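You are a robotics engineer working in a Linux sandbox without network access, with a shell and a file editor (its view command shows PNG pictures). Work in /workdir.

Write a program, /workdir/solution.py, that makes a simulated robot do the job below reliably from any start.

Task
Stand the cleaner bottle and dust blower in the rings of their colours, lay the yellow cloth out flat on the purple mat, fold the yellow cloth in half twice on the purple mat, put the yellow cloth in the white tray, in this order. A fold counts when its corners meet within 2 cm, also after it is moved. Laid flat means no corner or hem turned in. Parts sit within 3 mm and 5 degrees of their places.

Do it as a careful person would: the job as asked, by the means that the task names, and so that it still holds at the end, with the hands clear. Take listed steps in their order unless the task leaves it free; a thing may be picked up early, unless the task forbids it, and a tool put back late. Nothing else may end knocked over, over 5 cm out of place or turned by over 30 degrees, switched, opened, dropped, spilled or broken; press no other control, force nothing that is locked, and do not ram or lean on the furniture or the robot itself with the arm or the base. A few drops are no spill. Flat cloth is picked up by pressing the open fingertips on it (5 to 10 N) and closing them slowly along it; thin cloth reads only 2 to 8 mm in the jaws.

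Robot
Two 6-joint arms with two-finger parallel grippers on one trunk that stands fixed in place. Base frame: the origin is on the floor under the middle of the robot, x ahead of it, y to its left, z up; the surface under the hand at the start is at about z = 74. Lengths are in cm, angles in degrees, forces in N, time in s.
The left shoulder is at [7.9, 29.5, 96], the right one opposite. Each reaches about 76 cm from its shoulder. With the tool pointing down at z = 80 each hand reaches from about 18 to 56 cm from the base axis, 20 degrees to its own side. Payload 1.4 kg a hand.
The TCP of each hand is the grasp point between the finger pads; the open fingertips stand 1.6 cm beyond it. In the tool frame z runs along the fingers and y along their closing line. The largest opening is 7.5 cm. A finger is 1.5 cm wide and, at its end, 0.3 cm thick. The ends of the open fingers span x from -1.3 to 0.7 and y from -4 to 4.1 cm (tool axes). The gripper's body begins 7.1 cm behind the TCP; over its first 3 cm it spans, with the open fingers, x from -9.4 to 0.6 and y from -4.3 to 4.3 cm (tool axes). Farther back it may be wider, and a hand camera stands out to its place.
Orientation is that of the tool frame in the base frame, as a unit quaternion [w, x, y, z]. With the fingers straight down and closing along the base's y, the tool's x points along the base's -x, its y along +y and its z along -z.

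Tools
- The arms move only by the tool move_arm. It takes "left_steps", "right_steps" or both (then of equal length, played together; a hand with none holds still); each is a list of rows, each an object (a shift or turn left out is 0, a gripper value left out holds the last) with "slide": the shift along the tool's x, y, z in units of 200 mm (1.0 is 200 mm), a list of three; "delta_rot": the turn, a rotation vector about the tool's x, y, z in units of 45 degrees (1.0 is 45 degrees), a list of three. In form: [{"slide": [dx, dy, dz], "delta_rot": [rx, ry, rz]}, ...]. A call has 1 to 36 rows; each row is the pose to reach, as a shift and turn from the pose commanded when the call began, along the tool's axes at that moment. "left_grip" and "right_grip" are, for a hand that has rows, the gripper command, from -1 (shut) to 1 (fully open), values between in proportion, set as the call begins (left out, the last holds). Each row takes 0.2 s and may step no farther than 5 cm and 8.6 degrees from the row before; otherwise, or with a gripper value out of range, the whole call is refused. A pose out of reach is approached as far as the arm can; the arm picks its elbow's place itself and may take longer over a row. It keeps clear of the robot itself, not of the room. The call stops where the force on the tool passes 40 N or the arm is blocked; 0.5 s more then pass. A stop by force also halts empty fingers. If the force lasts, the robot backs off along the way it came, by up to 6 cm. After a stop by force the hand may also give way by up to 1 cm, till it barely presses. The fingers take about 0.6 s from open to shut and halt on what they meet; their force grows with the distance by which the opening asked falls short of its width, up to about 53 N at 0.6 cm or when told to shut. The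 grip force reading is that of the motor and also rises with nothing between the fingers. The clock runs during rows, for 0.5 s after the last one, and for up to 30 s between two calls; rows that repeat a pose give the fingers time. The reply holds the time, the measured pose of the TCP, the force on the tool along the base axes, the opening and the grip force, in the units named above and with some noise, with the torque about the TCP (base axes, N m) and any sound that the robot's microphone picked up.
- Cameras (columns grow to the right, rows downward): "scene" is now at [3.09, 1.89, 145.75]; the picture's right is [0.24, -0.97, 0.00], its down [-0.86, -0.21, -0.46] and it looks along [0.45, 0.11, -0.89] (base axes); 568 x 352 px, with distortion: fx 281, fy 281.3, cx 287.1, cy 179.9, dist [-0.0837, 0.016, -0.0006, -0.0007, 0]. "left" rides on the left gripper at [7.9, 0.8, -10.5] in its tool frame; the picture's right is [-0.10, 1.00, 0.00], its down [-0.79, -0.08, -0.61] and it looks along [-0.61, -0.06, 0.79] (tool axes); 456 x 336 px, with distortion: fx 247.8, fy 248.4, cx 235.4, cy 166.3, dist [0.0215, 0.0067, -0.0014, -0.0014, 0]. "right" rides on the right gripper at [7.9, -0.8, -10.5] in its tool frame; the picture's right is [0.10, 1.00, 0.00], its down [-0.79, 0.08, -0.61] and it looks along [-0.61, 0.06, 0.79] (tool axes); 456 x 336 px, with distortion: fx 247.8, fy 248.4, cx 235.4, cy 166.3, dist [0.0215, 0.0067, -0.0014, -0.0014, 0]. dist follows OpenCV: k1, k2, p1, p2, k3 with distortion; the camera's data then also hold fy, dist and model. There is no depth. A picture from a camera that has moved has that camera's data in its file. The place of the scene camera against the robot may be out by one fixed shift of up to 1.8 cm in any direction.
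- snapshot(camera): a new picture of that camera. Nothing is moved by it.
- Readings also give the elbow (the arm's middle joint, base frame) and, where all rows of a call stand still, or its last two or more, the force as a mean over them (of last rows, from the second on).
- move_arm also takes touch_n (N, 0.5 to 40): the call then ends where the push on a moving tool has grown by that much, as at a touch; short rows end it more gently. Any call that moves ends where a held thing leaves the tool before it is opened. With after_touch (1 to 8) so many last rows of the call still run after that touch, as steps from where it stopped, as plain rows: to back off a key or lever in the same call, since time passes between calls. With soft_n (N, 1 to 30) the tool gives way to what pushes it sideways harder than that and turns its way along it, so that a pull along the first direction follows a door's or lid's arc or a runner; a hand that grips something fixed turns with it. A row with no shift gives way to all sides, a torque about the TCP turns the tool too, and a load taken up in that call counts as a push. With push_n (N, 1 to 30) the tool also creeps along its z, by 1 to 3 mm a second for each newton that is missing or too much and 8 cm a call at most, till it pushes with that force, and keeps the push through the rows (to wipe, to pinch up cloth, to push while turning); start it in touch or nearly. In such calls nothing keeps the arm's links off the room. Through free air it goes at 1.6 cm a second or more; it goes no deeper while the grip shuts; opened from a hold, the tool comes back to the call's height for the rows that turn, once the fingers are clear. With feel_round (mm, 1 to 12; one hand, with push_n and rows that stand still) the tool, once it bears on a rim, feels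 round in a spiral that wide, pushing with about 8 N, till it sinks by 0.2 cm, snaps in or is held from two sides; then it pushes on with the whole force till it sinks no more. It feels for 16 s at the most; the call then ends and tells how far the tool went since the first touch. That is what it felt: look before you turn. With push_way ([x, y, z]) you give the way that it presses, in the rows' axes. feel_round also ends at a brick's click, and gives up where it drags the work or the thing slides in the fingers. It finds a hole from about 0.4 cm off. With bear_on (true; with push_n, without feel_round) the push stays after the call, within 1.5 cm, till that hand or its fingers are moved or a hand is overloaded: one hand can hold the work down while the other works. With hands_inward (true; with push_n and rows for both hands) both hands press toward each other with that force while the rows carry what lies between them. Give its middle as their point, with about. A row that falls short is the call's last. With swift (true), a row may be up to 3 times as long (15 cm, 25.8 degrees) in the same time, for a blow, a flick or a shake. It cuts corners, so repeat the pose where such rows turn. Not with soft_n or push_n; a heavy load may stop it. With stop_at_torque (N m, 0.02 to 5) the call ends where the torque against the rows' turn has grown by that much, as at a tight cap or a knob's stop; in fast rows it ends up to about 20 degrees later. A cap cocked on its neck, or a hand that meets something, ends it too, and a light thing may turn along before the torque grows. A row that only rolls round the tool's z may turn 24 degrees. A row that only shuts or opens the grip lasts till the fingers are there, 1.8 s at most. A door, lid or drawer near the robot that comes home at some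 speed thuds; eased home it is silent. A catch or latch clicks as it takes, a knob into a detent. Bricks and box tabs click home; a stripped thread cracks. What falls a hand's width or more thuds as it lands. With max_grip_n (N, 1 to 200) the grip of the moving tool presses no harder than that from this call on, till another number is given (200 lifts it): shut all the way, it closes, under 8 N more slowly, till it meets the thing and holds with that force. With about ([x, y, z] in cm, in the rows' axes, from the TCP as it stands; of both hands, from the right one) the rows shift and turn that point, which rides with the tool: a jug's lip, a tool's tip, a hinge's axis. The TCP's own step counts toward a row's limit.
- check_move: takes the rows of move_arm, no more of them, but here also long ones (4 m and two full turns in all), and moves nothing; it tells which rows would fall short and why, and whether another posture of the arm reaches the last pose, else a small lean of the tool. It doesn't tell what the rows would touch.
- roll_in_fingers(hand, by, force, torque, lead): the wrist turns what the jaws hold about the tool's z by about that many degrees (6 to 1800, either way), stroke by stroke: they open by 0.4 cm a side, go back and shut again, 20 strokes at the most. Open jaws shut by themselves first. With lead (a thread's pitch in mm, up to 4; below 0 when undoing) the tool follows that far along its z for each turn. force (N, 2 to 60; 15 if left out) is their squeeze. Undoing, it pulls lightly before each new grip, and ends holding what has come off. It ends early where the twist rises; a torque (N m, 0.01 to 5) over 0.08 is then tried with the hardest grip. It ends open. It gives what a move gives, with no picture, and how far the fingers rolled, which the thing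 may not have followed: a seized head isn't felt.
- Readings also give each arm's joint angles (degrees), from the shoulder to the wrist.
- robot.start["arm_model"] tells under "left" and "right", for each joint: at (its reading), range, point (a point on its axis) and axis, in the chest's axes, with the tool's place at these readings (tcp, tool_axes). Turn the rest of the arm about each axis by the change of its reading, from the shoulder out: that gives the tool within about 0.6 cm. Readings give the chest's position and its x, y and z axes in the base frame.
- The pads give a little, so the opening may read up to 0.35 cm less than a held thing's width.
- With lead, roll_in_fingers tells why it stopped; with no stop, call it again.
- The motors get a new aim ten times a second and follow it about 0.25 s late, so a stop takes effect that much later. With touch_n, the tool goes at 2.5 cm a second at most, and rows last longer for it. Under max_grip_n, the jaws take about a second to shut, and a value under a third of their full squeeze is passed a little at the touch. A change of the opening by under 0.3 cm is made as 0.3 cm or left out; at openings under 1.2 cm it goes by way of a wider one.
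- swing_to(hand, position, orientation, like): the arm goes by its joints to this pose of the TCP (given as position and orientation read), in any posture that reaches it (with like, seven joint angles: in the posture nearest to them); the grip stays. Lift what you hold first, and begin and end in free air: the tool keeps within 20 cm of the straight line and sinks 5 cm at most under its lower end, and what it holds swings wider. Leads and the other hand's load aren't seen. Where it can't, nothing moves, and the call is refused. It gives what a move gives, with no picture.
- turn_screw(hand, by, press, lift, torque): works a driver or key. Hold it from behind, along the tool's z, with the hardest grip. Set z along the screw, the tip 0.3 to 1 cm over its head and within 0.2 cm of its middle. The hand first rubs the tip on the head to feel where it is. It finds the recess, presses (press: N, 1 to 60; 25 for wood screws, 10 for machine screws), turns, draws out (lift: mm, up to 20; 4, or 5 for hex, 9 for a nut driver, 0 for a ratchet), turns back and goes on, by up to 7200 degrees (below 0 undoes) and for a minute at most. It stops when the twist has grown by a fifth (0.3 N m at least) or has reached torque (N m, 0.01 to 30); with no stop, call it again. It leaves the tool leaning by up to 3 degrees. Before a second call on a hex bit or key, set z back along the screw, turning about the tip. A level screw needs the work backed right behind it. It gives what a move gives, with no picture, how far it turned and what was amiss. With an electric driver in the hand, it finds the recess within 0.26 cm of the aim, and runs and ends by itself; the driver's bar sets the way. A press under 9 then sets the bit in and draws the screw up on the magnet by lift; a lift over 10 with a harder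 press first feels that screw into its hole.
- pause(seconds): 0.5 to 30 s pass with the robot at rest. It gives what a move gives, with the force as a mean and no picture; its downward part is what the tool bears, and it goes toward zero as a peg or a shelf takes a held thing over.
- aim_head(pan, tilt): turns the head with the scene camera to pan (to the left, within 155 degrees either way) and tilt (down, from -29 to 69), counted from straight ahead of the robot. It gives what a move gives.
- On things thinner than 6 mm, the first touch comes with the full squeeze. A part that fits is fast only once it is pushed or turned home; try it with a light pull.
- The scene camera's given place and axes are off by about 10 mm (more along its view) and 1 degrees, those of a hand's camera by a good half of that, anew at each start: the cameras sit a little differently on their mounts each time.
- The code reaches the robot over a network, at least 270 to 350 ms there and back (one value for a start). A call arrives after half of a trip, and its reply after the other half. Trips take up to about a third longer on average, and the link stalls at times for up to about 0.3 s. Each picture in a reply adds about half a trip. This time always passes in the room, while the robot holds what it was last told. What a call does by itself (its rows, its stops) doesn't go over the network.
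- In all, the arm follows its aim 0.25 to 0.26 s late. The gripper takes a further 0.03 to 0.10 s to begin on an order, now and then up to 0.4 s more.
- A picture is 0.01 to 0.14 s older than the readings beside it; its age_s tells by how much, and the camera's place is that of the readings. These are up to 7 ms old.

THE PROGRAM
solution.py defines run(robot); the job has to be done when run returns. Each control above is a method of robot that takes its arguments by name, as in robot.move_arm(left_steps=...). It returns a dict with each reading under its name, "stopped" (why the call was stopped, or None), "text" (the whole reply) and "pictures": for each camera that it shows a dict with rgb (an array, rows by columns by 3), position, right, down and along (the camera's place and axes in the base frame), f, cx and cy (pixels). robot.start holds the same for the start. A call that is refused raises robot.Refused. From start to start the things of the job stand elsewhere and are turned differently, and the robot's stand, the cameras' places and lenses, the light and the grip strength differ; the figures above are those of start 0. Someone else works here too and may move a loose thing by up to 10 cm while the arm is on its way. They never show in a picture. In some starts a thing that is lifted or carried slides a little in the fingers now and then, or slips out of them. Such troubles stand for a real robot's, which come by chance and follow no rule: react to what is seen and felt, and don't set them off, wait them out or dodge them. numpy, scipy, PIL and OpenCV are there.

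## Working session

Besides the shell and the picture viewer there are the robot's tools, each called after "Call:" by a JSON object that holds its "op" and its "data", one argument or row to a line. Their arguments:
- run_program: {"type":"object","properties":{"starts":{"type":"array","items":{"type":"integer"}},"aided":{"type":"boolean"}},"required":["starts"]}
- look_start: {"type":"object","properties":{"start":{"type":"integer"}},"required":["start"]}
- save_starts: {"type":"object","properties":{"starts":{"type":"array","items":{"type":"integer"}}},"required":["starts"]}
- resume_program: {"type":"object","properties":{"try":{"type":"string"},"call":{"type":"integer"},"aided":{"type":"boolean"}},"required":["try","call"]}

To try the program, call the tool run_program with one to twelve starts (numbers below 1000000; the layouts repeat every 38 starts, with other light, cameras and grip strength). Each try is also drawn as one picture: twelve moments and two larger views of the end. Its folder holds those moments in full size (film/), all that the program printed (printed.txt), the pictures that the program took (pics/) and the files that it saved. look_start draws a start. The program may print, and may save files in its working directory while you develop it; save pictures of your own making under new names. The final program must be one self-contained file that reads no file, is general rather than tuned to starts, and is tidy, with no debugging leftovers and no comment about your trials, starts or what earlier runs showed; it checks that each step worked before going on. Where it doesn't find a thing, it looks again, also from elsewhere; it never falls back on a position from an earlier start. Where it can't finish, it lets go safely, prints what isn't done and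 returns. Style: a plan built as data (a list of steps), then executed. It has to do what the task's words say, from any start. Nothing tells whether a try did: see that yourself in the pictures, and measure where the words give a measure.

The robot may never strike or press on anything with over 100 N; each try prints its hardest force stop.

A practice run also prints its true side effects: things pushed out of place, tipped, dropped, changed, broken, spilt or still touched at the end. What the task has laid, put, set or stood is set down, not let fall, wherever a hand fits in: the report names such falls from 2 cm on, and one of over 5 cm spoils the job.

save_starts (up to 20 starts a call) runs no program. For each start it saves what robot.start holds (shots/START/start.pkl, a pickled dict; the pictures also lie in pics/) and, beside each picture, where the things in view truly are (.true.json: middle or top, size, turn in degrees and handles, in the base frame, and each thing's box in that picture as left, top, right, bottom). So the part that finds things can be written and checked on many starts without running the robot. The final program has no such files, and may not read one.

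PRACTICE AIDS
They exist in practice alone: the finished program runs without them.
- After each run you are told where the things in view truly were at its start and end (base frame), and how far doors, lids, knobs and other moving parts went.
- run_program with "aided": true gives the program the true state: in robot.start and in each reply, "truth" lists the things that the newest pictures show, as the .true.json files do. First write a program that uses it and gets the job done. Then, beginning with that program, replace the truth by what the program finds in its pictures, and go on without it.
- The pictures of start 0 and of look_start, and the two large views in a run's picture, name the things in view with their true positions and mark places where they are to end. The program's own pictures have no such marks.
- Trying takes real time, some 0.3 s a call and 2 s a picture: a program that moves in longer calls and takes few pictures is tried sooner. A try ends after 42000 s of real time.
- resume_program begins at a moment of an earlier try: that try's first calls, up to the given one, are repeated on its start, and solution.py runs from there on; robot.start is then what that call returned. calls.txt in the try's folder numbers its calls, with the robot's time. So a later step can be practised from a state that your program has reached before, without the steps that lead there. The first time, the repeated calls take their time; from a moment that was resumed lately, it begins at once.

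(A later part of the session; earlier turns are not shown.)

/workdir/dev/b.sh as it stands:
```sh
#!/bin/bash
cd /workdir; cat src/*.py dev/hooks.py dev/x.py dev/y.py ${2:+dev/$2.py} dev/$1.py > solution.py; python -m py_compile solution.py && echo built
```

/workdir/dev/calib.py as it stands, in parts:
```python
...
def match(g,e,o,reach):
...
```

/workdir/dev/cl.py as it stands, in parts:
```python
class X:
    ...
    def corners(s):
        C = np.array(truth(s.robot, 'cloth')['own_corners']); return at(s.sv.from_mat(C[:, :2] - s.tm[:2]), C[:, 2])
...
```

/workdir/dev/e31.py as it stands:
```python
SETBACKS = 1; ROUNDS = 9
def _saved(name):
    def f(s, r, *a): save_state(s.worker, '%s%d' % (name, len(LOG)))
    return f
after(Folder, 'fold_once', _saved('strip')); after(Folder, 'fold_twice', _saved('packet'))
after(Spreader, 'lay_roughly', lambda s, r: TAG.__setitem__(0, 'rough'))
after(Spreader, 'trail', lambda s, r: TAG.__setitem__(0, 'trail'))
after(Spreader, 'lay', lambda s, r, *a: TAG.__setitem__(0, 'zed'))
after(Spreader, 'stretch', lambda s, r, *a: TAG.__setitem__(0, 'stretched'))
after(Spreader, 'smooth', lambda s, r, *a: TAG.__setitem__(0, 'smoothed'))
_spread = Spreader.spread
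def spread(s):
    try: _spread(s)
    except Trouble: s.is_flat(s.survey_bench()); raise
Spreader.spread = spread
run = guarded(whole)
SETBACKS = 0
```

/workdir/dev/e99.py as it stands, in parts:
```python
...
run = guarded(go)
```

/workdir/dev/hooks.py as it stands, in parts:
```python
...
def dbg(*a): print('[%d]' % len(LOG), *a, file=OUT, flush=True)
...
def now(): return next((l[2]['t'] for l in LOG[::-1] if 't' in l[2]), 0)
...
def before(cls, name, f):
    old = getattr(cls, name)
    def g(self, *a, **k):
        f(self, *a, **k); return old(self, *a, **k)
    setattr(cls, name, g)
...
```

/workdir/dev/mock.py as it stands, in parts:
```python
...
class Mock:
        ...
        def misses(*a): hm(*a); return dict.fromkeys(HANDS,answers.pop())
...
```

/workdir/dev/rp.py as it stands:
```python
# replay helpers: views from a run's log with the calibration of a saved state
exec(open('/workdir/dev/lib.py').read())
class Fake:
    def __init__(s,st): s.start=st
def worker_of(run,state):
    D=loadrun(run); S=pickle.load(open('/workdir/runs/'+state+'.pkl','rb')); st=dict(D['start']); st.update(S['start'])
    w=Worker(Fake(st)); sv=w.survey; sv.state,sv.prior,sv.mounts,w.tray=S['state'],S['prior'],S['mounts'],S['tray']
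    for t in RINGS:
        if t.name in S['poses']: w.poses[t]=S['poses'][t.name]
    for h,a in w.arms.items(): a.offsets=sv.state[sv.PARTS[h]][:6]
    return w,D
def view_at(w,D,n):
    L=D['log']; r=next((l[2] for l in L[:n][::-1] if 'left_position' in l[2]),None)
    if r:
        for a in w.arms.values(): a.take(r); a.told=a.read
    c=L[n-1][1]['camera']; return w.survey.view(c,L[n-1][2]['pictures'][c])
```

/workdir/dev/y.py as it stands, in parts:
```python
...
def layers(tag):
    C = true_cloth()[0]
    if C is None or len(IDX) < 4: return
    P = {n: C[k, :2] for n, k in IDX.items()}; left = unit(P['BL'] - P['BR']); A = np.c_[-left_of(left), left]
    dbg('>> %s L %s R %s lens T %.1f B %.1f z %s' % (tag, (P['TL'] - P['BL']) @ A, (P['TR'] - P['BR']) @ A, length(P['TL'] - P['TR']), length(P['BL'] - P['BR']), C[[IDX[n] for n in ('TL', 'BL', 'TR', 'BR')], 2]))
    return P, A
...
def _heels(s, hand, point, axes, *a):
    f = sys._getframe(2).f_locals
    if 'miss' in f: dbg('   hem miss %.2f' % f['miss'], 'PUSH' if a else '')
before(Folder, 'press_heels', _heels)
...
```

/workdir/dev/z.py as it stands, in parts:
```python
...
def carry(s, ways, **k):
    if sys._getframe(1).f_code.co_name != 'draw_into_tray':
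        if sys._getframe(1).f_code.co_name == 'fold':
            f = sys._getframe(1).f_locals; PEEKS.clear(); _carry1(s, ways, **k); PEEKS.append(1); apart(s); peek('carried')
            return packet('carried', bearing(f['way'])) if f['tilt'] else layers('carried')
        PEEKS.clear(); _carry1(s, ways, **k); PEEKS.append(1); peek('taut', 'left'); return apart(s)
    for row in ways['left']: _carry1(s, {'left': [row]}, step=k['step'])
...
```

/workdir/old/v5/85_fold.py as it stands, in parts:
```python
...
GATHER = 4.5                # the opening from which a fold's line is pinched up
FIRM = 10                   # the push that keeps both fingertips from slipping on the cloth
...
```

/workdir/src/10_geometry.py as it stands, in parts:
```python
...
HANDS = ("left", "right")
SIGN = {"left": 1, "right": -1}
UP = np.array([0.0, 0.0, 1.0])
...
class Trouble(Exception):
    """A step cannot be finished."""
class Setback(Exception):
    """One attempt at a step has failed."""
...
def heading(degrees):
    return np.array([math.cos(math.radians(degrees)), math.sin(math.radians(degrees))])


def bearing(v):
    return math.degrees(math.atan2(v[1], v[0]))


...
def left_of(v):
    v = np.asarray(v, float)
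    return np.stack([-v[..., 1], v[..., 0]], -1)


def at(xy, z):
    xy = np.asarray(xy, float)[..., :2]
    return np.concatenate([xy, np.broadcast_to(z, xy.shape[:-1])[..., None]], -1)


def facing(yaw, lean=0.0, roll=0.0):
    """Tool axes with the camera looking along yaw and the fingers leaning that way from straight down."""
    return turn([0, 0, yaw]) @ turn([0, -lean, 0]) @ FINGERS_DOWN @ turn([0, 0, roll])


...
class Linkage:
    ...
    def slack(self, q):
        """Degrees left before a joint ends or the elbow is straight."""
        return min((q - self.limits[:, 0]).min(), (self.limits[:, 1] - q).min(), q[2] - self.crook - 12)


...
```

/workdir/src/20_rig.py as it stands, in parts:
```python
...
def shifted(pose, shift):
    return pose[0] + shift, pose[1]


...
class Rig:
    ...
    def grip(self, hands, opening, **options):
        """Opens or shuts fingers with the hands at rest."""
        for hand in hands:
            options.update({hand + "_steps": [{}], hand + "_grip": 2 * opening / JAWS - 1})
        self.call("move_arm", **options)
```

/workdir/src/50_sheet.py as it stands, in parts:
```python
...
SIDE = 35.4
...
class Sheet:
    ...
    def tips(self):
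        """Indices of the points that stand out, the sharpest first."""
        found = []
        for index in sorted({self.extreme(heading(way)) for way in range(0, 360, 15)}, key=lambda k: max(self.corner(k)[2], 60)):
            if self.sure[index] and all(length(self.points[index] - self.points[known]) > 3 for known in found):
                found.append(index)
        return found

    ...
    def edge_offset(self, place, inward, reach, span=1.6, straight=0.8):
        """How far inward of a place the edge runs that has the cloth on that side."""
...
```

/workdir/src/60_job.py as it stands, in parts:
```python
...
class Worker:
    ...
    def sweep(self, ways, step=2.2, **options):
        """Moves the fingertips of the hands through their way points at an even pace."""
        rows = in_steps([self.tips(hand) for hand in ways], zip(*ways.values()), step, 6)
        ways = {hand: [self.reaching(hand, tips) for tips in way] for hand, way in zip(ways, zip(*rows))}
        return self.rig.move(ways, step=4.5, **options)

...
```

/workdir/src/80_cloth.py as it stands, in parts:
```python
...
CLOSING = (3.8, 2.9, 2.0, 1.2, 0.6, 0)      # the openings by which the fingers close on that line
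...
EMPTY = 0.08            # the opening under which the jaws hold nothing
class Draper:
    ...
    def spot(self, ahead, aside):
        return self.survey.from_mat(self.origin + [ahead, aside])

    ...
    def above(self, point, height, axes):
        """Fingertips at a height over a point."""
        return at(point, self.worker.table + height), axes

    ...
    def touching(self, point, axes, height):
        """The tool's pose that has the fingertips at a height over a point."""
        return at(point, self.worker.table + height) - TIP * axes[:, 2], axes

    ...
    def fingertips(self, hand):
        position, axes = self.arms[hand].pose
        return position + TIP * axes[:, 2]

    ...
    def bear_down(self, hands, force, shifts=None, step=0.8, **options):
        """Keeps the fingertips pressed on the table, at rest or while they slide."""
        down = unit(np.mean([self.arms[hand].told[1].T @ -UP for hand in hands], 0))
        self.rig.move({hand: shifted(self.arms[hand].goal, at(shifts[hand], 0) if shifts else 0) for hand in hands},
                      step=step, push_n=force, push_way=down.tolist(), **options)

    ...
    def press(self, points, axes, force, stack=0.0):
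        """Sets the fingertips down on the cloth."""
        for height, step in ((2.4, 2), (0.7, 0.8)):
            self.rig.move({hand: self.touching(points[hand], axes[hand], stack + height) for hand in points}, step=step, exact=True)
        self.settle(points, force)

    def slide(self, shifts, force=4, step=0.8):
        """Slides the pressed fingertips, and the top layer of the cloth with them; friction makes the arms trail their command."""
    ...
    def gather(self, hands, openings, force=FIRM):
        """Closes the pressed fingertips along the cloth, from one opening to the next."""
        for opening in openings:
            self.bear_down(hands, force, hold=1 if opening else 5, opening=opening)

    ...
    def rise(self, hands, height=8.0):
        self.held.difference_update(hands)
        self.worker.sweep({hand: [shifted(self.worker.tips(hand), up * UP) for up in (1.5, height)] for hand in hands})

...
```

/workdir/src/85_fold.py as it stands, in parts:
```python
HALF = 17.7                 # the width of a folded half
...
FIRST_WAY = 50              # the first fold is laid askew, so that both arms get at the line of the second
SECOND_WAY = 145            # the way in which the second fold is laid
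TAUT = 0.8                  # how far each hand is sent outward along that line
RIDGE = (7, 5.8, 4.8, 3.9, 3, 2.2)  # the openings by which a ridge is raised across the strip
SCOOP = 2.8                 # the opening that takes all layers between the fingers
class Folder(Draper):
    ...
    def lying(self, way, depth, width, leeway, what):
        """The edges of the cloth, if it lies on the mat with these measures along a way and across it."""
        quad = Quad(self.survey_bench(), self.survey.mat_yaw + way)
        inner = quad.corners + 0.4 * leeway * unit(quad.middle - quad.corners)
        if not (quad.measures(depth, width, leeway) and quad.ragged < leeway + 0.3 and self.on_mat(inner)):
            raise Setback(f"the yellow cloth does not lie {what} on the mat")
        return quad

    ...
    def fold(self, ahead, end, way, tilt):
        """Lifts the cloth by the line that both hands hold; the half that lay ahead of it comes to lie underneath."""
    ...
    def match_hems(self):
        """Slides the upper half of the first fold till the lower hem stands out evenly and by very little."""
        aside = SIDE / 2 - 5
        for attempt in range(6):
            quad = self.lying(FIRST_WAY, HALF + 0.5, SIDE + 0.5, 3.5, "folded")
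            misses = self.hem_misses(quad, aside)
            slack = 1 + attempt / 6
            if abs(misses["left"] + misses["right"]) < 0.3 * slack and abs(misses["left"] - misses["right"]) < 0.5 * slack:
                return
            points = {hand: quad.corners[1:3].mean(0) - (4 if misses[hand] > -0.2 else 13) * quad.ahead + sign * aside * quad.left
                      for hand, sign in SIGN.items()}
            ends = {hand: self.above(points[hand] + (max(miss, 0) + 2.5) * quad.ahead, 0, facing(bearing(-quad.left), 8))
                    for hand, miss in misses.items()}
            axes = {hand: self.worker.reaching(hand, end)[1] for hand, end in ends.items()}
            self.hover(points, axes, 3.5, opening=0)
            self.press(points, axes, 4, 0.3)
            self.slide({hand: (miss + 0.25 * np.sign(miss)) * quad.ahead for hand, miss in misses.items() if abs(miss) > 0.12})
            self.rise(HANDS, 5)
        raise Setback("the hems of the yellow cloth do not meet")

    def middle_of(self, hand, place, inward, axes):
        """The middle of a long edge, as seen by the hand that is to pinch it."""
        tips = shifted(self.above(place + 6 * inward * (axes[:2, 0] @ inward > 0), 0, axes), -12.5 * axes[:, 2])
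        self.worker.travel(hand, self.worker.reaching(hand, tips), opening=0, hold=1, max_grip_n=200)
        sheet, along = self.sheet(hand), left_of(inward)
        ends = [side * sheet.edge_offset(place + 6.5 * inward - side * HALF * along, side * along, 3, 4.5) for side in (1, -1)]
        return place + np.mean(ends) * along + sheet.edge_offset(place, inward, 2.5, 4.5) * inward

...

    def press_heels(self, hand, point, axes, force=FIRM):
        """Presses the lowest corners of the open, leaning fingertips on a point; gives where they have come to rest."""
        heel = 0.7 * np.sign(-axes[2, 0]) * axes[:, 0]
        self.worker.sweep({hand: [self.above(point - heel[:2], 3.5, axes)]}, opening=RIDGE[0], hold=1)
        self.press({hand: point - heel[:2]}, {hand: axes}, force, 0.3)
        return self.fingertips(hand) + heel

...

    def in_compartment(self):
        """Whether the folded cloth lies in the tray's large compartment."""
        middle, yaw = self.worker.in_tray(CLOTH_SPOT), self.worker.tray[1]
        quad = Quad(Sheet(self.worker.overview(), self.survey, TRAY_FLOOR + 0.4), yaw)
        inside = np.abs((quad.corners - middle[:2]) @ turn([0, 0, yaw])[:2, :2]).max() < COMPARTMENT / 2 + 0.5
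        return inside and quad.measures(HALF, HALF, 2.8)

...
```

```bash
cd /workdir && python - <<'EOF'
import re
p='src/85_fold.py'; s=open(p).read()
s=s.replace("RIDGE = (7, 5.8, 4.8, 3.9, 3, 2.2)  # the openings by which a ridge is raised across the strip","RIDGE = (6.4, 5.2, 4.2, 3.3, 2.6)   # the openings by which a ridge is raised across the strip")
a=s.index("    def press_heels"); b=s.index("    def in_compartment")
s=s[:a]+'''    def press_heels(self, hand, point, axes, opening, force=FIRM):
        """Presses the lowest corners of the open, leaning fingertips on a point; gives where they have come to rest."""
        heel = 0.7 * np.sign(-axes[2, 0]) * axes[:, 0]
        self.worker.sweep({hand: [self.above(point - heel[:2], 3.5, axes)]}, opening=opening, hold=1)
        self.press({hand: point - heel[:2]}, {hand: axes}, force, 0.3)
        return self.fingertips(hand) + heel

    def press_spine(self, place, inward):
        """Presses the left hand on the middle of the first fold."""
        hand, yaw = "left", bearing(inward)
        axes = max(facing(yaw + 180, -20), facing(yaw, 20), key=lambda axes: min(self.arms[hand].slack(self.touching(place, axes, 4)), 4))
        return self.press_heels(hand, self.middle_of(hand, place, inward, axes) + 0.6 * inward, axes, GATHER)[:2], axes

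    def press_hems(self, place, inward):
        """Presses the right hand on the lower hem and closes the fingers a little, till that is seen to rise between them."""
        hand, axes, along = "right", facing(bearing(inward), 34), left_of(inward)
        aim = self.middle_of(hand, place, inward, axes) + 0.1 * inward
        aim -= (aim - place) @ along / 2 * along
        for _ in range(7):
            heel = self.press_heels(hand, aim, axes, RIDGE[0])
            self.gather([hand], RIDGE[1:2])
            sheet = self.sheet(hand, heel[2] - 0.15 - self.worker.table)
            miss = np.mean([sheet.edge_offset(heel[:2] + aside * along, inward, 3) for aside in (-4.5, 4.5)]) - 0.1
            if sheet.edge_offset(heel[:2] + 3 * inward, inward, 5, 1.5, 0) + 3 > miss + 0.6:
                return
            self.bear_down([hand], FIRM, hold=1, opening=RIDGE[0])
            self.rise([hand], 2)
            aim = aim + 0.6 * miss * inward
            if abs(miss) < 0.3:
                self.press_heels(hand, aim + 2 * inward, axes, RIDGE[0], 4)
                self.slide({hand: 0.6 * inward})
                self.rise([hand], 2)
        raise Setback("the fingers do not get the lower hem")

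    def pinch_spine(self, heel, axes, inward):
        """Shuts the left hand on the fold; where that leaves it empty, once more farther in."""
        self.gather(["left"], CLOSING)
        if self.arms["left"].gap < EMPTY:
            self.rise(["left"], 2)
            self.press_heels("left", heel + inward, axes, GATHER)
            self.gather(["left"], CLOSING)

    def take_ridge(self, inward):
        """Lets go of the ridge in the right hand and takes it anew farther in, where it has both layers."""
        self.worker.sweep({"right": [shifted(self.worker.tips("right"), 0.8 * UP)]}, step=0.5)
        self.rig.grip(["right"], GATHER)
        self.worker.sweep({"right": [shifted(self.worker.tips("right"), at(1.8 * inward, 0))]}, step=0.7, exact=True, hold=1)
        for opening in (2.5, 1.2, 0):
            self.rig.grip(["right"], opening)

    def fold_twice(self):
        """Raises a ridge across the middle of the strip, takes it at both ends and lays the strip down by that line."""
        quad = self.lying(FIRST_WAY, HALF, SIDE, 2.2, "folded")
        spine = self.press_spine(quad.corners[1:3].mean(0), -quad.ahead)
        self.press_hems(quad.corners[[0, 3]].mean(0), quad.ahead)
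        self.gather(["right"], RIDGE[2:])
        self.pinch_spine(*spine, -quad.ahead)
        self.take_ridge(quad.ahead)
        self.held.update(HANDS)
        self.carry({hand: [shifted(self.worker.tips(hand), at(sign * quad.ahead, 1))] for hand, sign in SIGN.items()}, step=0.6)
        end = self.spot(41, min(self.robot_line + 6, self.tray_side - 22))
        self.fold(quad.left, end, heading(self.survey.mat_yaw + SECOND_WAY), 30)
        self.lying(SECOND_WAY, HALF, HALF, 2.2, "folded twice")

'''+s[b:]
open(p,'w').write(s)
EOF
grep -n "slide\|misses\|>> strip" runs/141_start{1,3,8,12,21,25,31,34}/dbg.txt | awk -F: '{print $1, $3}' | sed 's/runs.141_//; s/.dbg.txt//' | awk '/strip|misses/ || /slide/' | cut -c1-170 | awk 'BEGIN{p=0} {print}' | grep -A2 ">> strip" | head -90
```

```text
start1 [311] >> strip L [-0.46 -0.23] R [-1.49 -0.53] lens T 35.6 B 35.3 z [0.4 0.4 0.2 0.5]
start1 [313]    misses L 1.32 R 2.03
start1 [319]    slide right [55.  1.] by [1.4 1.8] left [35. 17.] by [1.  1.2]
start1 [326] >> strip L [ 0.31 -0.76] R [-0.19 -0.76] lens T 35.3 B 35.3 z [0.5 0.4 0.8 0.5]
start1 [328]    misses L 0.35 R 0.25
start1 [334]    slide right [56.  2.] by [0.3 0.4] left [35. 17.] by [0.4 0.5]
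start1 [342] >> strip L [ 0.35 -0.98] R [ 0.43 -0.92] lens T 35.1 B 35.2 z [0.5 0.4 0.8 0.7]
start1 [344]    misses L 0.20 R -0.20
start1 [346] >> strip L [ 0.35 -0.98] R [ 0.43 -0.92] lens T 35.1 B 35.2 z [0.5 0.4 0.8 0.7]
start1 [347] >> strip L [ 0.35 -0.98] R [ 0.43 -0.92] lens T 35.1 B 35.2 z [0.5 0.4 0.8 0.7]
start1 [411]    slide left [39.  2.] by [ 2.6 -2. ]
start1 [440]    slide left [28. 32.] by [-0.8  0.6]
--
start3 [306] >> strip L [-1.3  -0.33] R [-1.2   0.02] lens T 35.3 B 35.6 z [1.1 0.1 0.1 0.2]
start3 [308]    misses L 1.45 R 1.71
start3 [315]    slide right [54. -0.] by [1.3 1.5] left [35. 16.] by [1.1 1.3]
start3 [322] >> strip L [-0.3  -1.18] R [ 0.88 -0.56] lens T 34.9 B 35.5 z [1.3 0.1 0.1 0.1]
start3 [324]    misses L 0.00 R -0.15
start3 [326] >> strip L [-0.3  -1.18] R [ 0.88 -0.56] lens T 34.9 B 35.5 z [1.3 0.1 0.1 0.1]
start3 [327] >> strip L [-0.3  -1.18] R [ 0.88 -0.56] lens T 34.9 B 35.5 z [1.3 0.1 0.1 0.1]
start8 [328]    slide left [49. 15.] by [0.  3.2] right [ 50. -16.] by [0.  0.8]
start8 [333]    slide left [50. 19.] by [12.7 -0.2] right [ 50. -15.] by [14.8 -0.2]
--
start8 [467] >> strip L [-1.01 -0.19] R [-0.37  1.38] lens T 34.0 B 35.6 z [0.3 0.1 1.8 0.2]
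start8 [469]    misses L 1.76 R 2.07
start8 [476]    slide right [54. -4.] by [1.5 1.7] left [35. 12.] by [1.3 1.5]
start8 [484] >> strip L [-0.29 -0.9 ] R [1.85 0.91] lens T 34.0 B 35.7 z [0.5 0.1 1.9 0.2]
start8 [486]    misses L 0.50 R 0.10
start8 [492]    slide left [36. 13.] by [0.5 0.6]
start8 [500] >> strip L [-0.21 -0.84] R [1.91 0.84] lens T 34.1 B 35.7 z [0.5 0.1 1.9 0.2]
start8 [502]    misses L 0.45 R 0.10
start8 [508]    slide left [36. 13.] by [0.5 0.5]
start8 [516] >> strip L [ 0.16 -0.65] R [1.92 0.99] lens T 34.1 B 35.7 z [0.4 0.1 1.9 0.2]
start8 [518]    misses L 0.15 R 0.05
start8 [520] >> strip L [ 0.16 -0.65] R [1.92 0.99] lens T 34.1 B 35.7 z [0.4 0.1 1.9 0.2]
start8 [521] >> strip L [ 0.16 -0.65] R [1.92 0.99] lens T 34.1 B 35.7 z [0.4 0.1 1.9 0.2]
start8 [568]    slide left [39.  1.] by [ 2.7 -1.9]
start8 [599]    slide left [37. 39.] by [-1.4 -1.7]
--
start12 [351] >> strip L [-6.59 -1.38] R [-0.56 -1.71] lens T 35.6 B 34.7 z [0.1 1.1 0.2 0.1]
start12 [353]    misses L 6.37 R 0.94
start12 [360]    slide right [55. -0.] by [0.8 0.9] left [36. 17.] by [4.5 4.9]
start12 [367] >> strip L [-4.23 -1.14] R [-0.3  -1.33] lens T 35.3 B 34.9 z [0.1 0.6 0.4 0.1]
start12 [369]    misses L 1.93 R 1.59
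start12 [376]    slide right [55.  0.] by [1.4 1.1] left [40. 20.] by [1.7 1.3]
start12 [383] >> strip L [-3.44 -0.83] R [ 0.49 -1.12] lens T 35.3 B 34.8 z [0.1 0.8 0.4 0.1]
start12 [385]    misses L 1.23 R 1.27
start12 [392]    slide right [57.  1.] by [1.2 1. ] left [41. 21.] by [1.1 0.9]
start12 [399] >> strip L [-3.03 -1.31] R [ 2.64 -1.62] lens T 35.4 B 34.6 z [0.4 0.8 0.3 0.1]
start12 [401]    misses L 0.80 R -1.40
start12 [408]    slide right [50. -4.] by [-1.3 -1. ] left [42. 22.] by [0.8 0.7]
start12 [418] >> strip L [-2.5  -1.07] R [ 1.74 -1.38] lens T 35.2 B 34.7 z [0.9 0.7 0.2 0.1]
start12 [420]    misses L 0.20 R -0.55
start12 [422] >> strip L [-2.5  -1.07] R [ 1.74 -1.38] lens T 35.2 B 34.7 z [0.9 0.7 0.2 0.1]
start12 [423] >> strip L [-2.5  -1.07] R [ 1.74 -1.38] lens T 35.2 B 34.7 z [0.9 0.7 0.2 0.1]
start12 [439]    slide right [41.  5.] by [0.5 0.4]
start21 [232]    slide left [42. 16.] by [-0.1 -1.3] right [ 41. -15.] by [-0.2 -3.2]
--
start21 [276] >> strip L [-2.31  1.56] R [-1.6   0.45] lens T 35.2 B 34.1 z [0.6 0.1 0.9 0.3]
start21 [278]    misses L 1.32 R 1.30
start21 [285]    slide right [57. -0.] by [1.  1.2] left [38. 16.] by [1.  1.2]
start21 [291] >> strip L [-1.44  0.87] R [0.08 0.21] lens T 34.8 B 34.1 z [0.9 0.1 1.3 0.4]
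start21 [293]    misses L 1.14 R 0.79
start21 [300]    slide right [58.  0.] by [0.7 0.8] left [38. 17.] by [0.9 1.1]
start21 [307] >> strip L [-0.69  0.32] R [ 1.47 -0.3 ] lens T 34.8 B 34.1 z [0.8 0.1 1.  0.5]
start21 [309]    misses L -0.15 R -0.90
start21 [316]    slide right [52. -7.] by [-0.7 -0.9] left [38. 17.] by [-0.3 -0.3]
start21 [326] >> strip L [-0.68  0.47] R [ 0.56 -0.18] lens T 34.7 B 34.1 z [0.9 0.1 1.1 0.5]
start21 [328]    misses L -0.05 R -0.10
start21 [330] >> strip L [-0.68  0.47] R [ 0.56 -0.18] lens T 34.7 B 34.1 z [0.9 0.1 1.1 0.5]
start21 [331] >> strip L [-0.68  0.47] R [ 0.56 -0.18] lens T 34.7 B 34.1 z [0.9 0.1 1.1 0.5]
start21 [347]    slide right [41.  0.] by [0.4 0.5]
start21 [396]    slide left [39.  5.] by [ 2.5 -2.1]
--
start25 [403] >> strip L [-1.38 -0.38] R [1.03 1.26] lens T 34.1 B 35.7 z [0.7 0.2 0.3 0.1]
start25 [405]    misses L 1.37 R 0.70
start25 [411]    slide right [55.  0.] by [0.6 0.7] left [35. 16.] by [1.  1.3]
start25 [418] >> strip L [-0.32 -0.4 ] R [0.95 1.2 ] lens T 34.0 B 35.6 z [0.6 0.2 0.2 0.1]
start25 [420]    misses L 0.60 R 0.10
start25 [427]    slide left [36. 17.] by [0.6 0.6]
start25 [435] >> strip L [-0.23 -0.34] R [1.01 1.28] lens T 34.0 B 35.6 z [0.6 0.2 0.2 0.1]
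start25 [437]    misses L 0.70 R 1.04
start25 [444]    slide right [55.  1.] by [0.9 1. ] left [36. 17.] by [0.6 0.7]
start25 [451] >> strip L [-0.26 -0.76] R [1.73 0.46] lens T 34.4 B 35.6 z [0.7 0.3 0.3 0.1]
start25 [453]    misses L 0.50 R -0.90
start25 [460]    slide right [50. -6.] by [-0.8 -0.9] left [36. 17.] by [0.5 0.6]
start25 [469] >> strip L [-0.03 -0.56] R [1.79 0.39] lens T 34.7 B 35.6 z [0.6 0.3 0.3 0.1]
start25 [471]    misses L 0.15 R -0.20
start25 [473] >> strip L [-0.03 -0.56] R [1.79 0.39] lens T 34.7 B 35.6 z [0.6 0.3 0.3 0.1]
start25 [474] >> strip L [-0.03 -0.56] R [1.79 0.39] lens T 34.7 B 35.6 z [0.6 0.3 0.3 0.1]
```

```bash
cd /workdir && python - <<'EOF'
p='src/85_fold.py'; s=open(p).read()
s=s.replace("""            self.slide({hand: (miss + 0.25 * np.sign(miss)) * quad.ahead for hand, miss in misses.items() if abs(miss) > 0.12})
""","""            drift = 0.3 * np.clip(min(misses.values()), 0, 2) * quad.left
            self.slide({hand: (miss + 0.25 * np.sign(miss)) * quad.ahead + drift for hand, miss in misses.items() if abs(miss) > 0.12})
""")
open(p,'w').write(s)
p='dev/y.py'; s=open(p).read()
s=s.replace("'PUSH' if a else ''","'PUSH' if a[1:] else ''")
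open(p,'w').write(s)
p='dev/e31.py'; s=open(p).read()
s+='''
def _cap(s, *a):
    if isinstance(s, Spreader) and now() > CAP[0] and not CAP[1:]: CAP.append(1); raise Trouble('time cap')
CAP = [640]
before(Spreader, 'lay_by_hem', _cap); before(Spreader, 'open_out', _cap); before(Spreader, 'trail', _cap)
'''
open(p,'w').write(s)
EOF
bash dev/b.sh e31 z && timeout 500 python dev/mock.py F 0 5 27 1 2>&1 | tail -30
```

```text
built
   reach True [41, 41]
   flat True
     hover<match_hems<fold_once<step {'room': '-0.4@14/17'}
     press<match_hems<fold_once<step {'room': '-0.3@0/1'}
     press<match_hems<fold_once<step {'room': '-0.3@0/3'}
     bear_down<settle<press<match_hems<fold_once<step {'room': '-0.3@0/4'}
     bear_down<settle<press<match_hems<fold_once<step {'room': '-0.3@0/4'}
     bear_down<slide<match_hems<fold_once<step {'room': '-0.3@0/3'}
     bear_down<slide<match_hems<fold_once<step {'room': '-0.3@0/1'}
     rise<match_hems<fold_once<step {'room': '-0.3@1/3'}
   fold1 ok 112s
   fold2 ok 75s
   tray ok 36s
start 27 mat [54.6 -6.4] tray [-14.   38.3]
   reach True [42, 40]
   flat True
   fold1 ok 114s
   fold2 ok 73s
     grip<draw_into_tray<step {'left free': '-0.0@0/1'}
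     draw_into_tray<step {'left free': '-0.2@0/6'}
   tray ok 35s
start 1 mat [49.6 -1.4] tray [-14.   38.3]
   reach True [41, 41]
   flat True
     park<overview<survey_bench<lying<match_hems<fold_once<step {'left free': '-0.4@11/16'}
   fold1 ok 112s
   fold2 ok 72s
     grip<draw_into_tray<step {'left free': '-0.0@0/1'}
     draw_into_tray<step {'left free': '-0.2@0/6'}
   tray ok 36s
```

```bash
cd /workdir && cat dev/s.sh; for s in 1 2 3 5 8 12 21 25 27 28 31 34; do echo "s$s: $(bash dev/s.sh 141_start$s | tr '\n' ' ' | cut -c1-700)"; done
```

```text
#!/bin/bash
# one-line story of each run of a batch
for r in $(ls -d /workdir/runs/$1_*); do echo "$(basename $r): $(grep -E '^\[[0-9]+\] (-- (trail|lay|fetch|open|stretch|smooth|put_down|fold|draw)|== (FLAT|FOLD|TRAY|END)|TROUBLE|CRASH| *!! SETBACK|  <(rough|stretched|smoothed))' $r/dbg.txt | sed -E 's/^\[([0-9]+)\] +<(rough|stretched|smoothed)> t=[0-9]+ open ([0-9.]+) top ([0-9.]+).*/=\3@\1/; s/^\[[0-9]+\] +//; s/-- //; s/ \(\)//; s/ t=[0-9]+.*//; s/lay_roughly/R/; s/open_out.*/OPEN/; s/trail/T/; s/ done//; s/stretch \[([0-9]), ([0-9])\]/s\1\2/; s/lay \((-?)1.00, ([0-9.]+), (F|T)[a-z]+\)/Z\1[\2\3]/; s/!! SETBACK (the yellow cloth )?/!!/' | tr '\n' ' ' | cut -c1-${2:-600})"; done
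s1: 
s2: 
s3: 
s5: 
s8: 
s12: 
s21: 
s25: 
s27: 
s28: 
s31: 
s34: ls: cannot access '/workdir/runs/141_start1_*': No such file or directory
ls: cannot access '/workdir/runs/141_start2_*': No such file or directory
ls: cannot access '/workdir/runs/141_start3_*': No such file or directory
ls: cannot access '/workdir/runs/141_start5_*': No such file or directory
ls: cannot access '/workdir/runs/141_start8_*': No such file or directory
ls: cannot access '/workdir/runs/141_start12_*': No such file or directory
ls: cannot access '/workdir/runs/141_start21_*': No such file or directory
ls: cannot access '/workdir/runs/141_start25_*': No such file or directory
ls: cannot access '/workdir/runs/141_start27_*': No such file or directory
ls: cannot access '/workdir/runs/141_start28_*': No such file or directory
ls: cannot access '/workdir/runs/141_start31_*': No such file or directory
ls: cannot access '/workdir/runs/141_start34_*': No such file or directory
```

```bash
cd /workdir && cat dev/tv.py dev/zz.py
```

```text
# usage: tv.py [xscale] [ccols] run[:n,n] ... [tags]: rectified top views (scene) and hand pictures
exec(open('/workdir/dev/rp.py').read())
scale=1;cols=6;MARK=False;W=24;runs=[];filt=[];K=6.5
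for a in sys.argv[1:]:
    if a[0]=='x' and a[1] in '.0123': scale=float(a[1:])
    elif a[0]=='c' and a[1:].isdigit(): cols=int(a[1:])
    elif a=='mark': MARK=True
    elif a[0]=='w' and a[1:].isdigit(): W=int(a[1:])
    elif '_start' in a: runs.append(a)
    else: filt.append(a)
ims=[];labs=[]
for spec in runs:
    run,_,ns=spec.partition(':'); p=f'/workdir/runs/{run}/state.txt'
    w,D=worker_of(run,open(p).read() if os.path.exists(p) else run+'/stood'); L=D['log']
    for tag,n in D['extra']:
        c=L[n-1][1]['camera']
        if ns:
            if str(n) not in ns.split(','): continue
        elif filt and not any((f==tag+':'+c or f==tag or (f.endswith('*') and tag.startswith(f[:-1])) or f==':'+c) for f in filt): continue
        v=view_at(w,D,n); N=int(48*K*scale)
        if c=='scene':
            R=turn([0,0,w.survey.mat_yaw])[:2,:2]; u=np.linspace(W,-W,N); g=np.stack(np.meshgrid(u,u,indexing='ij'),-1)@R.T+R@[46.5,0]+[0,0]
            yl=np.argwhere(v.colour('yellow'))[:,::-1]; P=v.on_plane(yl,w.table)[:,:2]; P=P[(np.abs(w.survey.to_mat(P))<[35,50]).all(1)]
            if len(P)>100: g=g-R@[46.5,0]+np.round((np.percentile(P,1,0)+np.percentile(P,99,0))/2)
            im=cv2.remap(v.rgb,v.project(at(g,w.table+.2)).astype(np.float32),None,cv2.INTER_CUBIC)
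            T=L[n-1][2].get('truth',[]); cl=next((t for t in T if 'cloth' in t['name']),None); tm=next((t for l in [D['start']]+[x[2] for x in L] for t in l.get('truth',[]) if 'mat' in t['name'] and 'top' in t),None)
            if MARK and cl:
                for C in np.array(cl['own_corners']):
                    p=at(C[:2]-tm['top'][:2]+w.survey.mat_middle,C[2]-74+w.table); xy=v.on_plane(v.project(p[None]),w.table+.2)[0,:2]; r,cc=(W-(xy-g.mean((0,1)))@R)/(2*W)*N
                    cv2.circle(im,(int(cc),int(r)),4,(255,0,0) if C[2]>74.25 else (0,0,255),1)
        else: im=cv2.resize(np.ascontiguousarray(v.rgb[::-1,::-1][:,60:396]),(N,N),interpolation=cv2.INTER_AREA)
        im=np.clip(im*(215/max(np.percentile(im[...,0],95),60)),0,255).astype(np.uint8)
        ims.append(im); labs.append(f'{run.replace("_start"," s")} {n} {tag}')
mont(ims,'/workdir/view/a.png',cols,1,labs)
import sys,re,glob,numpy as np
for r in sys.argv[1:]:
    rows=[]; op=''
    for l in open(f'runs/{r}/dbg.txt'):
        m=re.match(r'\[(\d+)\] -- (stretch \[.*\]|smooth \d)',l)
        if m: op=re.sub(r'[^0-9]','',m.group(2))
        m=re.match(r'\[(\d+)\] +<(\w+)> t=\d+ open ([\d.]+) top \S+ (.*) sides',l)
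        if m and m.group(2) in ('rough','zed','stretched','smoothed','folded'):
            P=np.array([[float(x) for x in q.split()] for q in re.findall(r'\(([-\d. ]+)\)',m.group(4))]); rows.append((m.group(2)[:2]+(op if m.group(2)[0]=='s' else ''),P))
        if '== FLAT' in l: F=rows[-1][1]
        if rows and rows[-1][0]=='fo': break
    else: continue
    c=F.mean(0); names=['NF'[int(p[0]>c[0])]+'RL'[int(p[1]>c[1])] for p in F]
    k=max(i for i,x in enumerate(rows) if x[0]=='ro'); rows=rows[k:]
    print(r.ljust(12),' '.join(x[0].rjust(4) for x in rows), ' sides',np.linalg.norm((F-np.roll(F,-1,0))[:,:2],axis=1).round(1))
    for n in ('NR','NL','FL','FR'): print('   ',n,'     ',' '.join('%4.1f'%x[1][names.index(n),2] for x in rows))
```

```bash
cd /workdir && bash dev/s.sh 141; python dev/tv.py x.8 c6 w27 mark 141_start{1,2,3,5,8,12,21,25,27,31,34} rough
```

```text
141_start1: OPEN T T R =0.52@148 R =0.69@163 T R =0.53@182 R =0.79@197 Z-[8.00F] s30 =0.78@242 s21 =0.84@260 s23 =1.00@280 == FLAT fold_once fold_twice draw_into_tray == TRAY True max 1.88 (0.1 -0.4 1.8) (0.1 -0.2 1.7) (-0.8 -0.2 0.5) (0.6 0.9 0.5) == END 
141_start12: OPEN T T R =0.94@143 Z-[8.00F] s30 =0.96@188 s23 NOT REACHED s21 =0.97@205 s30 =0.95@224 s01 =0.96@242 lay (1.00, 8.00) s21 =0.81@279 s23 =0.97@298 s23 =0.99@320 == FLAT fold_once fold_twice !!the fingers came up empty pinch_spine<g<fold_twice<g put_down == END 
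141_start2: OPEN T T R =0.72@143 R =0.77@158 Z-[8.00F] s30 =0.95@203 s21 =0.98@221 lay (1.00, 8.00) s21 =0.81@260 s01 =0.86@284 s01 =0.86@306 s21 =0.86@326 s30 =0.88@346 smooth 2 =0.88@357 == END 
141_start21: OPEN T T T R =0.70@184 R =0.82@199 Z-[8.00F] s30 =0.98@245 == FLAT fold_once fold_twice draw_into_tray == TRAY True max 2.94 (1.0 1.0 1.9) (-1.6 -0.4 1.6) (0.6 -1.2 1.2) (0.1 0.6 0.6) == END 
141_start25: OPEN T T R =0.67@149 R =0.63@164 T R =0.35@183 T R =0.42@202 R =0.83@217 Z[8.00F] s21 =0.52@259 OPEN T T R =0.70@308 Z-[8.00F] s30 =0.95@352 s21 =0.98@372 == FLAT fold_once fold_twice draw_into_tray == TRAY True max 3.39 (-1.2 0.6 1.1) (2.0 -0.6 1.0) (-0.8 -0.2 0.6) (-0.0 0.2 0.5) == END 
141_start27: OPEN T T R =0.36@143 T R =0.29@161 R =0.36@176 R =0.45@191 T R =0.22@209 OPEN T !!did not come along carry<g<T<g put_down OPEN T T R =0.24@269 T R =0.38@288 R =0.35@303 T T R =0.33@337 T R =0.38@356 OPEN T T T T T R =0.79@457 Z[8.00F] s21 =0.78@501 s23 =0.78@521 s30 =0.90@539 s23 =0.92@561 s30 =0.96@579 == END 
141_start28: OPEN T T R =0.76@139 Z-[8.00F] s30 =0.75@185 s23 NOT REACHED s30 NOT REACHED s21 NOT REACHED smooth 0 =0.75@196 Z[8.00F] s21 NOT REACHED =0.59@218 OPEN T T R =0.94@259 T R =0.43@278 R =0.70@293 R =0.64@308 Z-[8.00F] s30 NOT REACHED =0.60@335 Z[8.00F] s21 NOT REACHED =0.64@357 s21 NOT REACHED s30 NOT REACHED Z-[8.00F] s30 NOT REACHED =0.61@379 s30 NOT REACHED s21 NOT REACHED smooth 3 =0.61@390 == END 
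141_start3: OPEN T T R =0.32@135 T R =0.23@153 T R =0.39@172 R =0.80@187 Z-[8.00F] s30 =0.87@233 s23 =0.97@255 s21 =1.00@275 == FLAT fold_once fold_twice !!does not lie folded twice on the mat lying<lying<lying<fold_twice put_down == END 
141_start31: OPEN T T R =0.32@138 T R =0.28@157 T T R =0.51@192 T R =0.51@211 R =0.76@226 Z-[8.00F] s30 =0.80@270 s21 =0.89@289 s01 =0.98@310 == FLAT fold_once fold_twice draw_into_tray == TRAY True max 2.37 (0.2 0.3 2.0) (-1.1 -0.3 1.5) (1.2 -0.6 1.1) (-0.3 0.6 0.5) == END 
141_start34: OPEN T T R =0.62@140 Z-[8.00F] s30 =0.99@185 == FLAT fold_once fold_twice draw_into_tray == TRAY True max 4.01 (-0.2 2.1 1.0) (-1.4 0.8 0.8) (0.3 -1.9 0.5) (1.3 -0.9 0.5) == END 
141_start5: OPEN T T R =0.63@203 Z-[8.00F] s30 =0.99@247 s21 =1.00@266 == FLAT fold_once !!does not lie folded on the mat lying<lying<lying<fold_once put_down == END 
141_start8: OPEN T T R =0.68@210 T R =0.49@229 T R =0.42@248 T !!did not come along carry<g<T<g put_down OPEN T T R =0.93@296 Z[8.00F] s21 =0.83@340 s30 =0.97@359 smooth 0 =0.99@370 s21 =0.99@389 s01 =0.99@414 s30 =0.99@436 == FLAT fold_once fold_twice draw_into_tray == TRAY True max 3.24 (1.5 -0.1 2.7) (-0.5 -0.5 0.8) (-1.0 0.6 0.8) (-0.1 0.1 0.7) == END 
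```

View /workdir/view/a.png

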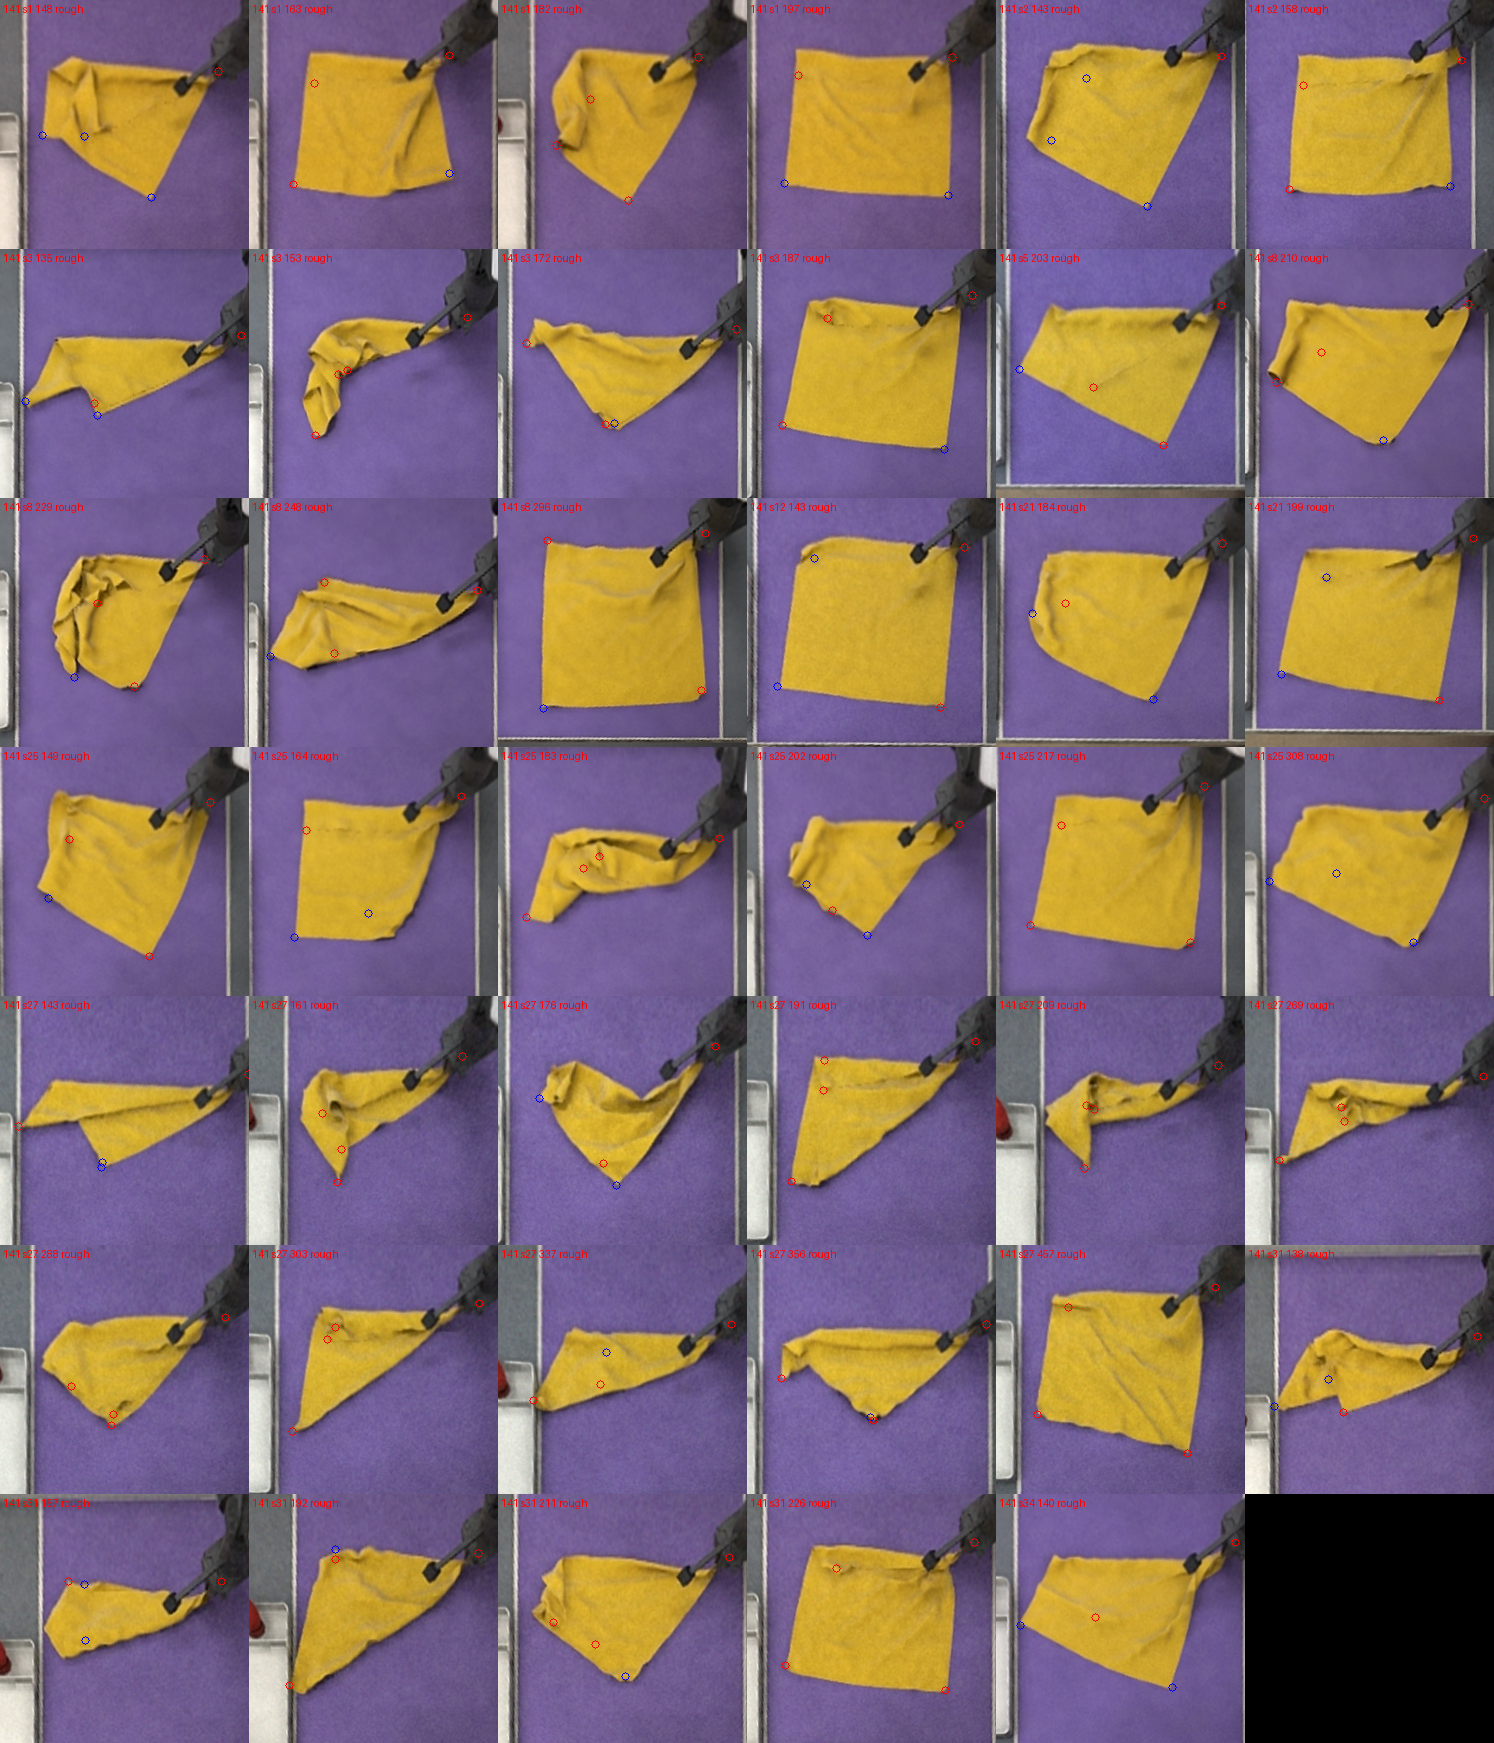

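```bash
cd /workdir && python - <<'EOF'
import re,subprocess
args=[]
for s in (1,2,3,5,8,12,21,25,27,28,31,34):
    L=open(f'runs/141_start{s}/dbg.txt').read().split('\n'); last=None; ns=[]; out=[]
    for l in L:
        m=re.match(r'\[(\d+)\] +<(trail|rough)> t=\d+ open ([\d.]+)',l)
        if 'pinched left' in l: pin=l
        if m and m.group(2)=='trail': last=m.group(1)
        elif m and last: ns.append(last); out.append(f'{last}->{m.group(3)} gap {pin.split("gap")[1]}'); last=None
    args.append(f'141_start{s}:'+','.join(ns)); print(s,out)
subprocess.run(['python','dev/tv.py','x.8','c6','w30','mark']+args)
EOF
```

```text
1 ['133->0.52 gap  0.36', '167->0.53 gap  0.33']
2 ['128->0.72 gap  0.41']
3 ['120->0.32 gap  0.37', '139->0.23 gap  0.31', '157->0.39 gap  0.31']
5 ['188->0.63 gap  0.23']
8 ['196->0.68 gap  0.34', '214->0.49 gap  0.29', '233->0.42 gap  0.34', '282->0.93 gap  0.18']
12 ['128->0.94 gap  0.22']
21 ['169->0.70 gap  0.41']
25 ['134->0.67 gap  0.23', '168->0.35 gap  0.46', '187->0.42 gap  0.28', '293->0.70 gap  0.20']
27 ['129->0.36 gap  0.37', '147->0.29 gap  0.37', '195->0.22 gap  0.39', '254->0.24 gap  0.51', '273->0.38 gap  0.30', '323->0.33 gap  0.41', '341->0.38 gap  0.39', '443->0.79 gap  0.35']
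28 ['124->0.76 gap  0.21', '244->0.94 gap  0.20', '263->0.43 gap  0.22']
31 ['123->0.32 gap  0.27', '142->0.28 gap  0.32', '177->0.51 gap  0.26', '196->0.51 gap  0.19']
34 ['126->0.62 gap  0.24']
```

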